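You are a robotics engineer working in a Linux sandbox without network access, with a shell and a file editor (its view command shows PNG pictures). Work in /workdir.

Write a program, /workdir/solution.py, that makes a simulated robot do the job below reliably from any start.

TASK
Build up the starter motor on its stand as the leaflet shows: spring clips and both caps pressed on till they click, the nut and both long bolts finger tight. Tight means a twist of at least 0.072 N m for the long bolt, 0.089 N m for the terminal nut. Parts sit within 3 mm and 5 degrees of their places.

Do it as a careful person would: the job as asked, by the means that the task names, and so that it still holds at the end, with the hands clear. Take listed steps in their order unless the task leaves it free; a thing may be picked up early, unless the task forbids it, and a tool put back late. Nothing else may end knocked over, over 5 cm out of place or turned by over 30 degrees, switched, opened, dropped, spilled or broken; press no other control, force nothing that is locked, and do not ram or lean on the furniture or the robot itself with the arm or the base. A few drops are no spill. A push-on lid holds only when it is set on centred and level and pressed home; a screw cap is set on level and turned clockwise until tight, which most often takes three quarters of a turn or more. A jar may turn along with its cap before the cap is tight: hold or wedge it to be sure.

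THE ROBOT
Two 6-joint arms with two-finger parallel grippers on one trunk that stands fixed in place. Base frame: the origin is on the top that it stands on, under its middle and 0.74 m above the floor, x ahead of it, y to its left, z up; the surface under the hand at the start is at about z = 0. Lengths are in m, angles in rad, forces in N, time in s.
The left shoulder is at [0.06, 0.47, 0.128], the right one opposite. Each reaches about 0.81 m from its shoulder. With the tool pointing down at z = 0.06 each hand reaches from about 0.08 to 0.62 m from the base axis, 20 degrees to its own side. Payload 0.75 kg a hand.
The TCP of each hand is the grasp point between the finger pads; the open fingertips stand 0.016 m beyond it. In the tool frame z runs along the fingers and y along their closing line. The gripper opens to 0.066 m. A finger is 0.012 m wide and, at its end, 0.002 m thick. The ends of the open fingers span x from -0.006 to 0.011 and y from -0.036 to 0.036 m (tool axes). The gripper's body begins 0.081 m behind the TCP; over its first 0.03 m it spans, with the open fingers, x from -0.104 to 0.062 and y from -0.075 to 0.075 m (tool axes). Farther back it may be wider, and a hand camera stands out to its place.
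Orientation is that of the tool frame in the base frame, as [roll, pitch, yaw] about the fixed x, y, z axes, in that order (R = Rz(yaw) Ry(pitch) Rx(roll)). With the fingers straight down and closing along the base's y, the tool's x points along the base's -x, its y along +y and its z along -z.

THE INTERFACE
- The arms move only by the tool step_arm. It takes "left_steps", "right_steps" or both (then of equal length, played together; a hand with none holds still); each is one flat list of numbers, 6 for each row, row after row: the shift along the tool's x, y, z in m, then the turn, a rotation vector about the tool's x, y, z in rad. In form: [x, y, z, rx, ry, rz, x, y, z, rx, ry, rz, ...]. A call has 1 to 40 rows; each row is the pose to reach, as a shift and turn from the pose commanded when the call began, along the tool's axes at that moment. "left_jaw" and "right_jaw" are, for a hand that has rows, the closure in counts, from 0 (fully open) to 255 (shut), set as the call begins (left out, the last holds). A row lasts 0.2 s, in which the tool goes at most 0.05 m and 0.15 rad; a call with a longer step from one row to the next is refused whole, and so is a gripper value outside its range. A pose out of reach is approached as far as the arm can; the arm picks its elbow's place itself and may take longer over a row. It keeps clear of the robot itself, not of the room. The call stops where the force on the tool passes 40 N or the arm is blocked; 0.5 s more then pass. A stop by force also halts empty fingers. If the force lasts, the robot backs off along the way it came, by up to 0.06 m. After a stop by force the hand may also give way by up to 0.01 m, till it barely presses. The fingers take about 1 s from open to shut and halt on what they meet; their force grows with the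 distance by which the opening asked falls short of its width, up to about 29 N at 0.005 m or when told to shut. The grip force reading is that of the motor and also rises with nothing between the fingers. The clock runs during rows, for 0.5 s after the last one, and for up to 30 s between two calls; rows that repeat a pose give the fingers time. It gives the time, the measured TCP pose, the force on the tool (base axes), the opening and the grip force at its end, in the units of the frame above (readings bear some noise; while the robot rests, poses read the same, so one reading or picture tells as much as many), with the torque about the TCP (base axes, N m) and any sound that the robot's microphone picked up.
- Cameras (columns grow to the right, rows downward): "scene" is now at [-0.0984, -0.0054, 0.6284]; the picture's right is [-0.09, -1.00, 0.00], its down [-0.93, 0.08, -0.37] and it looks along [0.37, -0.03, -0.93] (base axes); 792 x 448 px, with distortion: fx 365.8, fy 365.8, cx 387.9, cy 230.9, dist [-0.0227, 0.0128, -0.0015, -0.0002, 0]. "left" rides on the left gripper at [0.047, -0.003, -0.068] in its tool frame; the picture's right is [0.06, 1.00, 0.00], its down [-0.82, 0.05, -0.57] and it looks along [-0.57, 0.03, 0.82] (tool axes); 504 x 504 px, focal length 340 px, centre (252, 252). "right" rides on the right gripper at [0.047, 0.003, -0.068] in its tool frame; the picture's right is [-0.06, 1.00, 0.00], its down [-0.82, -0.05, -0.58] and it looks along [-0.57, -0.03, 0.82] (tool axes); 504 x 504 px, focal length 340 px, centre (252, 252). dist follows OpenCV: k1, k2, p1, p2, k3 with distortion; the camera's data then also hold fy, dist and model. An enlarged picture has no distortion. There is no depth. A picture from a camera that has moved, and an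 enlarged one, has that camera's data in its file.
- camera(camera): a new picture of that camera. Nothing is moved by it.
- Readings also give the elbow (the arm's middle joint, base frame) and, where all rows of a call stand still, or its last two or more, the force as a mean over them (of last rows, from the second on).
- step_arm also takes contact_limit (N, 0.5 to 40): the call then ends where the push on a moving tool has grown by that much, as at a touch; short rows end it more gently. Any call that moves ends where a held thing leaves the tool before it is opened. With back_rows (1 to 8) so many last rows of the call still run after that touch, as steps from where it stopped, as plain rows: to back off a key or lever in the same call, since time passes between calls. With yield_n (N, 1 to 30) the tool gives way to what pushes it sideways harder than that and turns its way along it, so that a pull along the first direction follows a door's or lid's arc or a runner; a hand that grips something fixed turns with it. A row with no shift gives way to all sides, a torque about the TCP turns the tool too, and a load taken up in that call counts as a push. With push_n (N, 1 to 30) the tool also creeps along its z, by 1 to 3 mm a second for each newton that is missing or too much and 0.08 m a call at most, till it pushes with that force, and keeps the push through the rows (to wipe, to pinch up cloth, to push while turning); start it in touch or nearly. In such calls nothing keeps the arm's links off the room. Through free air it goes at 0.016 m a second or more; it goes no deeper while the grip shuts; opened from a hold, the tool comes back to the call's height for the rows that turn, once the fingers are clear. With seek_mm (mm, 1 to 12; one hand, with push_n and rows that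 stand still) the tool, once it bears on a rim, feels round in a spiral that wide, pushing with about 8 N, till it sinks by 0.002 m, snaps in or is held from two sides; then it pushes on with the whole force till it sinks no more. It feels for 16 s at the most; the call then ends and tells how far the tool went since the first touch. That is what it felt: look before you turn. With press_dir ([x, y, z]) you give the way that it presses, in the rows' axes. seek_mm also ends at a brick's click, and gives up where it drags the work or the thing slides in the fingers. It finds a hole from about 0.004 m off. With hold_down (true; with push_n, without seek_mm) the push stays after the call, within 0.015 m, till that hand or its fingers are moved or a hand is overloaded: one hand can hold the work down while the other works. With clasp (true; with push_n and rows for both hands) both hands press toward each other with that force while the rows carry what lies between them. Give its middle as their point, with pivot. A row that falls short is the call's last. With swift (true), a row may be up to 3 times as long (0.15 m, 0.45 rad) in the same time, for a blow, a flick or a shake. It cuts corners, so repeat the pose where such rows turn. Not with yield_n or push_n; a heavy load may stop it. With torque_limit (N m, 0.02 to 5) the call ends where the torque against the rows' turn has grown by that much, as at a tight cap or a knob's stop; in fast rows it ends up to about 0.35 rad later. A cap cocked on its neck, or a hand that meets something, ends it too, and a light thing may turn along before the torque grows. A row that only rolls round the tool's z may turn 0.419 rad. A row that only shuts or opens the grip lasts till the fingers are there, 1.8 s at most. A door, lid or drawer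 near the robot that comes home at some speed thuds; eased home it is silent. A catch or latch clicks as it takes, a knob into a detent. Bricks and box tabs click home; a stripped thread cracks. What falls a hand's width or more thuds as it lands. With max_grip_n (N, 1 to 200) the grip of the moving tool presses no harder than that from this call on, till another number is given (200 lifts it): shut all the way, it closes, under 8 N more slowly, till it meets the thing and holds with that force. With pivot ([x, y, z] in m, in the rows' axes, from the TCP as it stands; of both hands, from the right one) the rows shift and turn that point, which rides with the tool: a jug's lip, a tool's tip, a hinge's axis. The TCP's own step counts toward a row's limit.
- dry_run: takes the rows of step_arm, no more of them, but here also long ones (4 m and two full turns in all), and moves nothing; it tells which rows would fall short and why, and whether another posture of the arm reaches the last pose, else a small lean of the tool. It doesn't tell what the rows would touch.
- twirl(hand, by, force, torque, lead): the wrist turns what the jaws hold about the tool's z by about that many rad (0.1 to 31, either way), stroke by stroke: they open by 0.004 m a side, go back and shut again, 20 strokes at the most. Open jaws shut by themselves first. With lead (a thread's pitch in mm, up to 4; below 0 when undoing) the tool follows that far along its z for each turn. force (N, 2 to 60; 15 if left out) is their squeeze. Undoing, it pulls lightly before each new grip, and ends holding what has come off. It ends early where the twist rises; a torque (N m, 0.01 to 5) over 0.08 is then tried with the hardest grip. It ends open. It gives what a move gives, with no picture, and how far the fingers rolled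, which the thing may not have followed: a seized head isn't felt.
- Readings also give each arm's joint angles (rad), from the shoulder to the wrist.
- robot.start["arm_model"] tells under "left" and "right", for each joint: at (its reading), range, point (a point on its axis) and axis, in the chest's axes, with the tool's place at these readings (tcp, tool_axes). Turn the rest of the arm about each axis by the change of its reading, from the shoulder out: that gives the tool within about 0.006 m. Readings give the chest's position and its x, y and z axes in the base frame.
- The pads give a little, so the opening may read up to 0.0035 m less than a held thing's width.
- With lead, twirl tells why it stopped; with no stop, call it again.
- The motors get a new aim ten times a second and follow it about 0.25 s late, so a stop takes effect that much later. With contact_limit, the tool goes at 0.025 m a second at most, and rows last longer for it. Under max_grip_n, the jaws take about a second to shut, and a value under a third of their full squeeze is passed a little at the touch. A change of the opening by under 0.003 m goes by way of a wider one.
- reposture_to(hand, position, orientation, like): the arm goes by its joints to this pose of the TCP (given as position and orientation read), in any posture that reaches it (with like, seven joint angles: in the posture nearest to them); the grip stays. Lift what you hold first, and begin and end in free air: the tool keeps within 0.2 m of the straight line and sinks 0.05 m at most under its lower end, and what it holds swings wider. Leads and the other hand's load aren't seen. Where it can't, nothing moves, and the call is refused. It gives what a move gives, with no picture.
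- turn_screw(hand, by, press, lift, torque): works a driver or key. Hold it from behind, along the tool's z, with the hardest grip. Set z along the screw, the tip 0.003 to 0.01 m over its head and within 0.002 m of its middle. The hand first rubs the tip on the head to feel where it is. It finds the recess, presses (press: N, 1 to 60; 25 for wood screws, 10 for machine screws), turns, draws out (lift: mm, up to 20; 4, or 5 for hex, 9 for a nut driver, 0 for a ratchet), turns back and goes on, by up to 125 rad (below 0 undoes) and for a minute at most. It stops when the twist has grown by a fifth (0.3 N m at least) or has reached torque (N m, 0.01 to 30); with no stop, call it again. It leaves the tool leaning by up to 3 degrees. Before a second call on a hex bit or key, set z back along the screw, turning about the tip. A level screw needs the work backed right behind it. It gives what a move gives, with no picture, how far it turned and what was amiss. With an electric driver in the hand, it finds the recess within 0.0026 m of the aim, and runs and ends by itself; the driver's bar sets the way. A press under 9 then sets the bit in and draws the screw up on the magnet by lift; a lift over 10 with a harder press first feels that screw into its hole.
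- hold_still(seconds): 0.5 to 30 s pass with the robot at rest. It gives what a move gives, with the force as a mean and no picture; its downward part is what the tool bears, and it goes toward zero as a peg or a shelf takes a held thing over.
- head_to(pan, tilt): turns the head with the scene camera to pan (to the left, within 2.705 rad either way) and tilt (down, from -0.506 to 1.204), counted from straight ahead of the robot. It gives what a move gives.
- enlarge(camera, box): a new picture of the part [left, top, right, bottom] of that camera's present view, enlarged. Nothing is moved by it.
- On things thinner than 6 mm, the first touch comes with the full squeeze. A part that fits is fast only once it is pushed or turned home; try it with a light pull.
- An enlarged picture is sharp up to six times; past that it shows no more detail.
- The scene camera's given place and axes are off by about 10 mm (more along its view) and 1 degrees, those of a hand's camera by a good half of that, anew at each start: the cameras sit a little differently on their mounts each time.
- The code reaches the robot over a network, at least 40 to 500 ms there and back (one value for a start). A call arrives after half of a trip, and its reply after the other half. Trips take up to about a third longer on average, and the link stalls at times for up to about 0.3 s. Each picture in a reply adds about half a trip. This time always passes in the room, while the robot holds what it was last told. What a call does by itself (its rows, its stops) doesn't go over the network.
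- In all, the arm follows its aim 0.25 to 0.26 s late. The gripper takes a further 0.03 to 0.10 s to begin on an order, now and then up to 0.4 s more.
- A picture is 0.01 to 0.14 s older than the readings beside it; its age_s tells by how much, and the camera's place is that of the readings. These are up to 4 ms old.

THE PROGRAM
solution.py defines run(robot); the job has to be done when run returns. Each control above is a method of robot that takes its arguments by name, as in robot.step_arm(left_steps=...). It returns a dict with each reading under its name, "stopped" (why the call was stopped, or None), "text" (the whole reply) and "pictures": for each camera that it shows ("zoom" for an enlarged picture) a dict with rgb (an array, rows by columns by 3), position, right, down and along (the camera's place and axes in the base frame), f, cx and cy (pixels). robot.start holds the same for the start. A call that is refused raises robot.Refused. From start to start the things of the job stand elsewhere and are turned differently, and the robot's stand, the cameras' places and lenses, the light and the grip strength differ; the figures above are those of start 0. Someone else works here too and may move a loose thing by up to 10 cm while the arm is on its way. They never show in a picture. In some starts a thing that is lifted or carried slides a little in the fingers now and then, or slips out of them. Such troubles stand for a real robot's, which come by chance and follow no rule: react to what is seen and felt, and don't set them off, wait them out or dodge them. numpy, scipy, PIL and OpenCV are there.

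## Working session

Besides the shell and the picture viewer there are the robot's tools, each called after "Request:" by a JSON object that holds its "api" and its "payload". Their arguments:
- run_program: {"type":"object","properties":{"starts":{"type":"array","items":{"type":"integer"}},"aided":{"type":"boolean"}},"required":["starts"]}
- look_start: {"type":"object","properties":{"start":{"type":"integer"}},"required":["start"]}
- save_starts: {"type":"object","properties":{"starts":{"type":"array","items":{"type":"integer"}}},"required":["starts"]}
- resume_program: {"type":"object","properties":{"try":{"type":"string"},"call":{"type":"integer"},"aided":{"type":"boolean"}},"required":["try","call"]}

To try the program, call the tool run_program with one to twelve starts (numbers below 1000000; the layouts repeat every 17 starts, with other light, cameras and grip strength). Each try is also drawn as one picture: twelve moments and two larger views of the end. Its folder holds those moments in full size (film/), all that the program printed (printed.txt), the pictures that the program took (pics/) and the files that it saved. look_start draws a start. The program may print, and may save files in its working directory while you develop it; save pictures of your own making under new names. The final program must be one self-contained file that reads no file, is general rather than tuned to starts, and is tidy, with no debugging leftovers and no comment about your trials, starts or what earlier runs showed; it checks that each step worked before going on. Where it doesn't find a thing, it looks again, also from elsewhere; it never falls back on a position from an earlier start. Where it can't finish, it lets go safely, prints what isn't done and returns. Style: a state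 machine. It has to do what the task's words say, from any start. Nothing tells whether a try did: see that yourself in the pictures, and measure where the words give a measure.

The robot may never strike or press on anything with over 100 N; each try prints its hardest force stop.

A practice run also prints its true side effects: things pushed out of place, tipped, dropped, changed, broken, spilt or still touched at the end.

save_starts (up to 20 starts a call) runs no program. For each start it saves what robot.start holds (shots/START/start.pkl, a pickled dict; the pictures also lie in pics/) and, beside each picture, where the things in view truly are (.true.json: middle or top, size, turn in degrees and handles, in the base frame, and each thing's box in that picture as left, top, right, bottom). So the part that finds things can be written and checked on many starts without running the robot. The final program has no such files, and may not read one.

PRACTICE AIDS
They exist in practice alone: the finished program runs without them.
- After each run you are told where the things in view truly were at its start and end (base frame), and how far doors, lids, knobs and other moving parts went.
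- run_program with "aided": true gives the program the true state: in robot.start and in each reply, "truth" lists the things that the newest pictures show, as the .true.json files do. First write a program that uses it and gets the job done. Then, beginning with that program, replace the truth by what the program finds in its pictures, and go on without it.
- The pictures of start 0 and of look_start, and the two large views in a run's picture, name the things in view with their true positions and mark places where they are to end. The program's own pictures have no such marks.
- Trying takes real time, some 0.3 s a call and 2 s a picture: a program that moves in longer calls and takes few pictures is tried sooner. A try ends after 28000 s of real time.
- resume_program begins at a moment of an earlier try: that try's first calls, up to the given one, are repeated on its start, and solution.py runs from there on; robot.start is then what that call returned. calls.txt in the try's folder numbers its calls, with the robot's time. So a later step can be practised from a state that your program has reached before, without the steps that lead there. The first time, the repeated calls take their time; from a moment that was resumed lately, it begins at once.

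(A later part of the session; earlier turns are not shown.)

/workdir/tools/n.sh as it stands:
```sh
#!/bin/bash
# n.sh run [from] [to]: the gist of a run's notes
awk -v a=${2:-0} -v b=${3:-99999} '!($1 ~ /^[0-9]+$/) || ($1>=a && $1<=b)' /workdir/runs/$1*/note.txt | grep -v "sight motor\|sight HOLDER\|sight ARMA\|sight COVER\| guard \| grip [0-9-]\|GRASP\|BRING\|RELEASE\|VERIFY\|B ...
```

```bash
cd /workdir; tools/n.sh 019 | grep -v "gripped\|lowered\|lifted" | sed 's/| hold [^|]*//; s/ stage / s /; s/ pushed / p /' | cut -c1-210
```

```text
297 sight BRUSH 0.74 148 [-0.5 0.7 -0.1 0.1 -0.1 9.5] | part [0.3 -0.7 -0. -0. 0. -0.6] [-21. -305.9 -0. ] 133 TRUE er brush [-21.5 -307. ] z[0, 16] yaw -46.0 tilt 0
301 grasped 6.7
303 held BRUSH 0.84 33 [1.2 -0. -1.4 0.3 2.5 -0.3] 
305 held BRUSH 0.79 39 [-0.3 0.4 0.5 0.5 0.5 -0. ] | align [-0.4 -0.8 -5.6] [0.1 0.3 0.1]
307 held BRUSH 0.67 38 [0. -0.1 -0.1 0.1 0.4 0.1] | align [1.5 -1. 0.9] [0.2 -0.4 0.1]
309 held BRUSH 0.78 37 [-0.2 -0. 0.2 -0. 0.5 0.1] | align [0.2 -0.6 0.8] [0.2 -0.3 0.2]
310 entry [0. -0.5 1.6]
311 s 4.0 [-0.9 -0. -4. ]
312 p 4.0 [-1.4 -0.1 -3.9]
313 missed [1.9 1.5] 8.5 [0. 0.]
315 held BRUSH 0.81 36 [-0.1 -0.2 -0.1 -0.5 0.7 0.2] | align [-1.4 -0.9 1. ] [-0.6 0.1 -0.4]
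317 held BRUSH 0.84 36 [0. 0.1 -0.3 -0.2 0.7 0.2] | align [-1.3 -0.7 -6.3] [-0.9 0.3 -0.1]
319 held BRUSH 0.82 37 [-0.2 -0.1 0.2 -0.2 0.4 0.1] | align [-1.5 -1.4 -3. ] [-0.8 0.1 0.1]
321 entry [-0.5 -0.1 -1.7]
322 s 4.0 [-0.2 0.3 0.2]
323 s 0.0 [0. 0.2 -0.1]
324 held BRUSH 0.82 21 [0.2 -0.1 -0.5 -0.1 0.8 0.2] | down -0.7
328 sight BRUSH 0.66 104 [-1. 0.1 -0.7 -0.1 0.9 -2.4] | verify felt [-0.5 -0.6 -0.6 -0.7 0.3 -0.1] seen [0.2 -0.1 -1.6 -0.1 -0.2 -2.2] TRUE er brush [13.5 14. ] z[149, 165] yaw 44.0 tilt 0 | [472s] CHOOSE sprin
332 sight CLIP 0.76 115 [-0.8 -0.9 -0.7 0.1 -0. -2.7] | part [-1. -0.9 -0.1 0. -0. -2.8] [-6. -157.6 -0.1] 130 TRUE ing clip [-7.5 -158. ] z[0, 24] yaw -48.0 tilt 0
336 grasped 15.5
338 held CLIP 0.81 39 [0.8 0.1 0.3 0.1 -2.3 -0.1] 
340 held CLIP 0.77 39 [-0.6 0.2 0.7 -0.2 2.3 0.4] | align [-1.2 -0.6 -4.4] [-2. 2. -0.2]
342 held CLIP 0.72 40 [-0.1 0. 0.1 -0. 0.2 0.3] | align [1.7 -0.9 -0.4] [-0.1 0.2 -0.5]
344 held CLIP 0.79 56 [-0.1 -0.1 1.5 -1.9 -4.4 -1.3] | align [1.3 -0.1 0. ] [1.4 -3.1 1. ]
347 entry [0.1 0.1 -0.8]
348 s 12.5 [-1.4 0.2 -0.2]
349 s 5.0 [-0.3 -0.1 -1.1]
350 p 5.0 [-0.1 0.2 0.6]
351 held CLIP 0.75 52 [0.8 -0.3 -0.9 -0.1 1.5 0.3] | down 3.2 | [503s] PRESS
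352 pressed 4 [0.3 0.3 -1.7] [1.7, 1.7, 3.5] 15.5
353 pressed 8 [0.2 0.8 -0.6] [0.1, -3.9, 4.2] 15.5 heard: snap
354 pressed 12 [0. 0.8 -0.6] [4.2, 12.5, 17.9] 15.5 heard: snap
355 pressed 16 [0.1 0.7 -0.5] [6.9, 20.3, 23.6] 15.5 heard: snap
356 pressed 20 [0.1 0.6 -0.5] [2.4, 8.8, 20.6] 15.6 heard: snap
357 pressed 25 [0.4 0.9 0.4] [7.1, 18.3, 27.6] 15.6 heard: snap
358 held CLIP 0.78 49 [3.7 0.2 -0.1 0.8 -11.2 0.1] | down -0.2
362 sight CLIP 0.79 100 [-2.6 -0.5 1.1 -0.7 -0.3 -0.2] | verify felt [-3.5 -3.9 -0.3 -6.5 5.8 0.1] seen [-2.1 -1.9 -0.3 -6.5 6.6 -0.1] TRUE er brush [13.5 14. ] z[149, 165] yaw 44.0 tilt 0 | [521s] CHOOSE thrus
372 sight COLLAR 0.82 167 [0.5 -0.1 -0.1 0.1 -0. 0.7] | part [0.5 -0.2 -0. 0. -0. 0. ] [-189. 71.4 -0. ] 2 TRUE t collar [-189.5 71. ] z[0, 7] yaw -67.0 tilt 0
376 grasped 17.8
378 held COLLAR 0.73 150 [0.2 0.6 -1.9 0.3 -0.5 -0. ] 
380 held COLLAR 0.76 145 [-0. -0. -0.5 0.2 0.2 0. ] | align [-0.7 -0.2 -3.9] [-0.2 -0.2 0.4]
383 entry [0.2 -0.5 0.5]
384 s 17.5 [-1.3 0.5 0.8]
385 s 11.7 [-0.6 1.2 -2.9]
386 p 11.7 [-1.1 1.4 0.7]
387 s 5.8 [0. 1.1 1.3]
388 s 0.0 [-0.4 1. 0.4]
389 held COLLAR 0.8 104 [-0.1 -0.1 -0.2 -1.4 0.8 0. ] | down -0.4
393 sight COLLAR 0.73 119 [1.3 -0.5 -4.2 -0.7 0.5 -0. ] | verify felt [0.5 -1. -0.3 0. 1.5 -0.1] seen [0.1 -2.2 -2.6 0.3 2.1 -0.1] TRUE t collar [-0.5 -1. ] z[169, 176] yaw -143.0 tilt 0 | [566s] CHOOSE end cov
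396 part [0.7 0.6 0.1 -0. -0. 0.1] [-142.2 280.1 0.1] 173 TRUE nd cover [-141.5 281. ] z[0, 46] yaw -96.0 tilt 0
400 grasped 21.0
402 held COVER 0.65 483 [-0.3 -0.2 0.5 0.3 0. -0. ] 
404 held COVER 0.64 484 [0.1 0. -0.1 0.1 -0.1 0.1] | align [-0.2 -1.9 -4.2] [-0.5 -0.2 0.3]
406 held COVER 0.64 484 [-0. -0.1 0. -0. 0. 0. ] | align [2.7 1.1 0.4] [-0.4 -0. 0.1]
408 held COVER 0.64 483 [0. -0. 0. 0. 0. 0.] | align [1.7 0.5 1.2] [-0.4 -0.1 0.1]
410 entry [-0.4 0.5 2.2]
411 s 37.5 [-0.2 1. 0.4]
412 s 31.2 [-0.4 0. 1.3]
413 s 25.0 [1. 0.7 0.4]
414 s 18.8 [-0.3 0.7 0.1]
415 s 12.5 [-1.1 0.7 1.1]
416 s 6.2 [-0.9 -0.3 2.6]
417 s 0.0 [-1.2 -0.4 -1.2]
418 p 0.0 [-1.2 -0.3 -0.7]
419 held COVER 0.62 484 [0.1 0.2 0.2 0.5 -0.2 0. ] | down 0.7
423 verify felt [1. 0.4 2.3 -0.2 0. 0.2] seen [0.1 0.3 1. -0.2 0.2 0. ] TRUE nd cover [-1.5 -1. ] z[149, 195] yaw -90.0 tilt 0 | [604s] CHOOSE long bolt
427 sight BOLT 0.63 153 [1. 1.9 0.9 0.8 -0. -4.5] | part [0.6 1.9 0.5 0.7 0.1 5.5] [76. -353.8 4. ] 0 TRUE ong bolt [74.5 -355. ] z[4, 121] yaw -90.0 tilt 0
431 grasped 8.9
433 held BOLT 0.74 152 [-1. 0.5 0.8 -0.2 1. -0.5] 
435 held BOLT 0.75 151 [0.1 -0.2 -0.6 -0.3 0.2 -0.1] | align [-0.9 1.8 -4.6] [0.4 0.3 -0.4]
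437 held BOLT 0.76 151 [0.1 0.1 -0.2 -0. 0.1 -0.1] | align [-2.2 0.6 1.5] [0.5 0.1 -0.2]
439 held BOLT 0.74 151 [-0. 0.1 -0.2 -0.1 0.1 -0.1] | align [-1.5 0.5 1.6] [0.4 -0.1 0.3]
441 entry [-0.4 -0.1 -0.8]
442 s 104.5 [0. -0.4 -1.5]
443 s 97.6 [0.2 -0.3 0.7]
444 s 90.7 [0.4 0.2 0.1]
445 s 83.8 [0.6 -0.5 -2. ]
446 s 76.9 [0.4 0.5 -0.6]
447 s 70.0 [0.5 -0.7 2.4]
448 s 63.1 [0.5 -0.5 0.4]
449 s 56.2 [-0.8 -0.8 -1. ]
450 s 49.4 [-0.1 -0.5 -1.6]
451 s 42.5 [0.1 -1.2 0.9]
452 s 35.6 [-0.3 -0.2 -0.2]
453 s 28.7 [-0.2 -0.2 -0.7]
454 s 21.8 [-0.3 0.1 -0.6]
455 s 14.9 [-0.2 0.1 -0.5]
456 s 8.0 [-0.6 -0.1 -1.1]
457 p 8.0 [0.5 1.1 2.3]
458 held BOLT 0.67 92 [0.3 0.3 -0.1 0.2 -0.1 0.3] | down 6.0
462 sight BOLT 0.62 146 [1. 0.6 -3. -0.2 0.1 -1.9] | verify felt [-0.2 -0.4 5.8 0.1 -0.1 0.3] seen [0.4 0.3 3.1 -0.1 -0.1 -1.5] TRUE ong bolt [-44.5 -2. ] z[79, 196] yaw -60.0 tilt 1 | [656s] TIGHTEN
463 free [11, 11, 11, 11, -5, -3, -4, 11, 11, 11, 11, 11, 11, 11, 11, 11, 11, 11, 11, 11, 11, 11, 11, 11, 11] [24]
470 rolled 5.2 8.9 [-0.2 -0.5 0.1] [-0.37, -0.07, 0.04] heard: snap
475 rolled 5.2 8.8 [-0.1 -0.1 0. ] [-0.38, -0.07, 0.03] heard: snap
480 rolled 5.2 9.0 [-0.2 0.3 1.1] [0.01, -0.09, 0.05] heard: snap
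485 rolled 5.2 9.0 [0.1 1.4 1.8] [0.23, -0.2, 0.04] heard: snap
490 rolled 5.2 8.8 [0. 1.5 2.6] [0.09, -0.06, 0.03] heard: snap
495 rolled 5.2 8.6 [0. 1.8 3. ] [0.27, -0.16, 0.04] heard: snap
500 rolled 5.2 8.9 [-0.2 1.3 4.2] [0.28, -0.14, 0.0] heard: snap
505 STOPPED step_arm stopped in row 12 (right hand): the torque grew by the amount asked; the commanded pose is now the measured one
506 rolled 2.0 9.2 [0.1 -2.9 3.7] [-0.38, -0.05, 0.09] heard: snap
507 twisted 11.3 9.2 [-0.43, -0.05, 0.06] heard: snap
508 twisted 11.1 9.2 [-0.45, -0.08, 0.13] heard: snap
509 twisted 13.9 9.2 [0.41, -0.17, 0.11] heard: snap
510 twisted 17.4 9.2 [-0.4, -0.04, 0.12] heard: snap
511 twisted 15.1 9.2 [0.32, 0.13, 0.16] heard: snap
512 twisted 13.9 9.2 [-0.4, 0.0, 0.16] heard: snap
515 sight BOLT 0.54 137 [0.7 0.6 -0.6 0.2 0.3 -8.2] | verify felt [0.4 0.3 0. -0. -0. -151.5] seen [0.7 0.4 -0.5 -0.6 -0.2 -149.7] TRUE ong bolt [-43.5 0. ] z[74, 191] yaw -120.0 tilt 0 | [775s] CHOOSE long bol
518 sight BOLT 0.59 154 [-2.9 -1.7 0.3 -1.1 1.5 -7.7] | part [-2.6 -1.8 0.2 -1.1 1.4 2.4] [72.8 -317.4 3.9] -1 TRUE ong bolt [74.5 -315. ] z[4, 121] yaw -90.0 tilt 0
522 grasped 8.8
524 held BOLT 0.65 152 [2.7 4.1 1.1 1.5 -1.1 -0.2] 
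526 held BOLT 0.71 151 [-0.1 0.1 -1.5 0.1 0.1 0.2] | align [-0.9 -0.6 -0.9] [0.1 -0.1 -0.4]
527 entry [0. -0. 1.]
528 s 104.5 [0.3 0.7 -1.2]
529 s 97.6 [0.5 0.7 -0. ]
530 s 90.7 [0. 0. -1.2]
531 s 83.8 [0.4 0.7 -1.8]
532 s 76.9 [0.7 0.6 0.5]
533 s 70.0 [0.1 0.6 -0.3]
534 s 63.1 [-0.6 0.2 1.2]
535 s 56.2 [-0.3 1. -1.4]
536 s 49.4 [0.1 0.3 -0.8]
537 s 42.5 [0.2 0.4 -1. ]
538 s 35.6 [0.1 0.5 1.6]
539 s 28.7 [-0.3 0.7 2.1]
540 s 21.8 [0.3 0.4 3.6]
541 s 14.9 [-0.1 0.8 3. ]
542 s 8.0 [-0.6 -0.5 0.5]
543 held BOLT 0.7 64 [0.8 2.8 -0.1 1.4 -0.4 -0.1] | down 7.8
547 sight BOLT 0.64 125 [0.2 1.6 -4. 0. 0.3 -3.2] | verify felt [0.7 2. 7.3 1. -0.1 -0.1] seen [0.9 3.2 3.6 0.8 0.3 -3.4] TRUE ong bolt [42.5 0. ] z[79, 196] yaw -95.0 tilt 0 | [819s] TIGHTEN
548 free [11, 11, 11, 11, 11, 11, 11, 11, 11, 11, 11, 11, 11, 11, 11, 11, 11, 11, 11, 11, 11, 11, 11, 11, 11] []
555 rolled 5.9 8.9 [0.3 -0.1 3.3] [-0.08, 0.14, 0.04] heard: snap
560 rolled 5.2 8.7 [0.5 0.4 3.9] [-0.29, 0.19, 0.05] heard: snap
565 rolled 5.2 8.7 [0.5 1.2 5.3] [0.04, 0.06, 0.04] heard: snap
570 rolled 5.2 8.8 [0.5 0.7 5.1] [-0.36, 0.2, 0.06] heard: snap
575 rolled 5.2 8.8 [0.7 1.1 4.9] [0.39, -0.05, 0.08] heard: snap
580 rolled 5.2 9.1 [0.5 1.2 2.9] [-0.41, 0.15, 0.07] heard: snap
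585 rolled 5.2 9.0 [0.7 1. 4. ] [-0.36, 0.11, 0.12] heard: snap
590 STOPPED step_arm stopped in row 4 (right hand): the torque grew by the amount asked; the commanded pose is now the measured one
591 rolled 0.7 8.8 [1. 0.9 5.1] [0.28, -0.19, 0.02] heard: snap
592 twisted 11.2 8.8 [0.36, -0.11, 0.09] heard: snap
593 twisted 9.8 8.8 [0.39, -0.1, 0.09] heard: snap
594 twisted 11.2 8.8 [-0.42, 0.04, 0.12] heard: snap
595 twisted 20.9 8.8 [0.36, -0.1, 0.15] heard: snap
596 twisted 7.7 8.8 [-0.03, -0.1, 0.16] heard: snap
597 twisted 16.0 8.8 [0.11, -0.07, 0.16] heard: snap
600 sight BOLT 0.57 148 [-0.8 -1. 2.9 -0. 0.2 -10.1] | verify felt [0.9 1.2 0. 0. 0. 176.6] seen [0.8 0.4 2.8 -0.2 0.2 -143.4] TRUE ong bolt [42.5 0. ] z[74, 191] yaw -110.0 tilt 0 | [936s] CHOOSE red cap
603 sight RED_CAP 0.73 123 [0.3 -0.6 -0.2 0.2 -0. -2.5] | part [0.2 -0.7 -0. 0. -0. -0. ] [-161.6 -297.3 -0. ] -6 TRUE ing clip [-61.5 -342. ] z[0, 24] yaw -106.0 tilt 0
607 grasped 14.3
609 held RED_CAP 0.71 77 [-0.1 1.2 -0.8 0.5 -0. 0. ] 
611 held RED_CAP 0.65 78 [0.2 -0.3 0.1 -0.7 -0.6 -0. ] | align [-0.5 0.2 -2.7] [0.8 0.1 0. ]
612 entry [-0.3 0.2 1. ]
613 s 6.5 [0.1 -0.2 -1.1]
614 s 5.0 [0.1 -0.2 -0.4]
615 held RED_CAP 0.66 83 [-0.1 -0.4 0.8 -0.1 0.1 -0. ] | down 6.2 | [962s] PRESS
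616 pressed 4 [0.6 0.4 -3.4] [0.7, 5.9, 1.7] 14.3
617 pressed 8 [0.5 0.3 -2.1] [2.6, 11.2, 11.3] 14.3
618 pressed 12 [0.4 -0.5 -1.3] [3.6, 13.5, 15.7] 14.3 heard: snap
619 pressed 16 [0.4 -0.4 -1.3] [3.3, 14.4, 21.6] 14.3 heard: snap
620 pressed 20 [0.3 -0.4 -1.3] [2.6, 10.6, 20.9] 14.3 heard: snap
621 pressed 25 [0.9 -0.3 -1. ] [2.1, 11.8, 24.1] 14.2 heard: snap
622 held RED_CAP 0.66 81 [0.1 0.1 0.3 -1.5 -0.6 -0. ] | down 1.2
626 sight RED_CAP 0.72 123 [0.7 -0.5 1.3 -0.2 -0.5 -0. ] | verify felt [-0.9 0.4 1.2 0.8 0.1 0.4] seen [-0.5 -0.2 2.1 0.5 -0.1 0.4] TRUE inal nut [-0.5 -62. ] z[148, 163] yaw -99.0 tilt 0 | [979s] CHOOSE grey c
629 sight GREY_CAP 0.59 138 [0.5 -0.9 -0.1 -0.1 0. -0.5] | part [0.5 -0.9 -0. -0. 0. -0. ] [-203.7 -245. -0. ] -2 TRUE er brush [-100.5 -154. ] z[0, 16] yaw -93.0 tilt 0
633 grasped 25.2
635 held GREY_CAP 0.65 105 [-0.5 0.4 -0.1 -0.7 -0.1 0. ] 
637 held GREY_CAP 0.68 103 [0.1 0. -0.1 -0.4 -0.2 -0. ] | align [-1.4 1.7 -14.2] [-0.5 0.2 -0.2]
639 held GREY_CAP 0.64 103 [-0. 0.1 -0.1 -0.2 -0.1 -0. ] | align [-0.4 -0.4 3. ] [-0. 0.2 -0.5]
641 entry [-0.1 0.1 -1.2]
642 s 5.0 [0.4 -0.7 3.3]
643 held GREY_CAP 0.66 105 [-0.1 0.2 -0.7 -0.6 0. -0. ] | down 1.1 | [1006s] PRESS
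644 pressed 4 [0.4 -0.8 0.9] [3.2, 12.7, 12.0] 25.2
645 pressed 8 [0.2 -1. 1.8] [2.6, 6.0, 11.4] 25.1 heard: snap
646 pressed 12 [0.1 -1. 1.8] [5.6, 17.6, 21.7] 25.2 heard: snap
647 pressed 16 [0. -1.1 2.1] [6.4, 17.0, 25.3] 25.2 heard: snap
648 pressed 20 [0.4 -1. 3.7] [2.5, 5.6, 18.3] 25.2 heard: snap
649 pressed 25 [1.4 2.1 9.5] [2.2, 7.1, 25.9] 24.3 heard: snap
650 held GREY_CAP 0.59 35 [-1.7 2.2 -0.1 0.2 0.3 0. ] | down -8.7
654 sight GREY_CAP 0.52 140 [0.1 1.5 5.5 -1.1 -1.5 0. ] | verify felt [-0.5 0.3 -8.7 1.8 -1. 0.1] seen [0.8 0.9 -3.5 0. -0.6 0.1] TRUE t collar [-0.5 -1. ] z[169, 176] yaw -143.0 tilt 0 | [1024s] CHOOSE | [1024
```

```bash
cd /workdir
grep "^463   guard" runs/019_start1/note.txt | cut -c1-400; python tools/show.py 019_start1 332 338 344 351 358 362 --only CLIP --sc 2.5 --crop 400 && cp /tmp/a.png /tmp/b.png && python tools/show.py 019_start1 393 515 654 --sc 1.3 --crop 400 --raw && python -c "
import cv2,numpy as np
cv2.imwrite('/tmp/a.png',np.vstack([cv2.imread('/tmp/b.png'),cv2.imread('/tmp/a.png')]))"
```

```text
463   guard right hand would fall short: row 28 (row 28: joint 6 at its end (1 is at the shoulder); short by 0.001 m and 0.279 rad; another posture of the arm reaches the last pose)
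mismatch 58 59
mismatch 58 59
```

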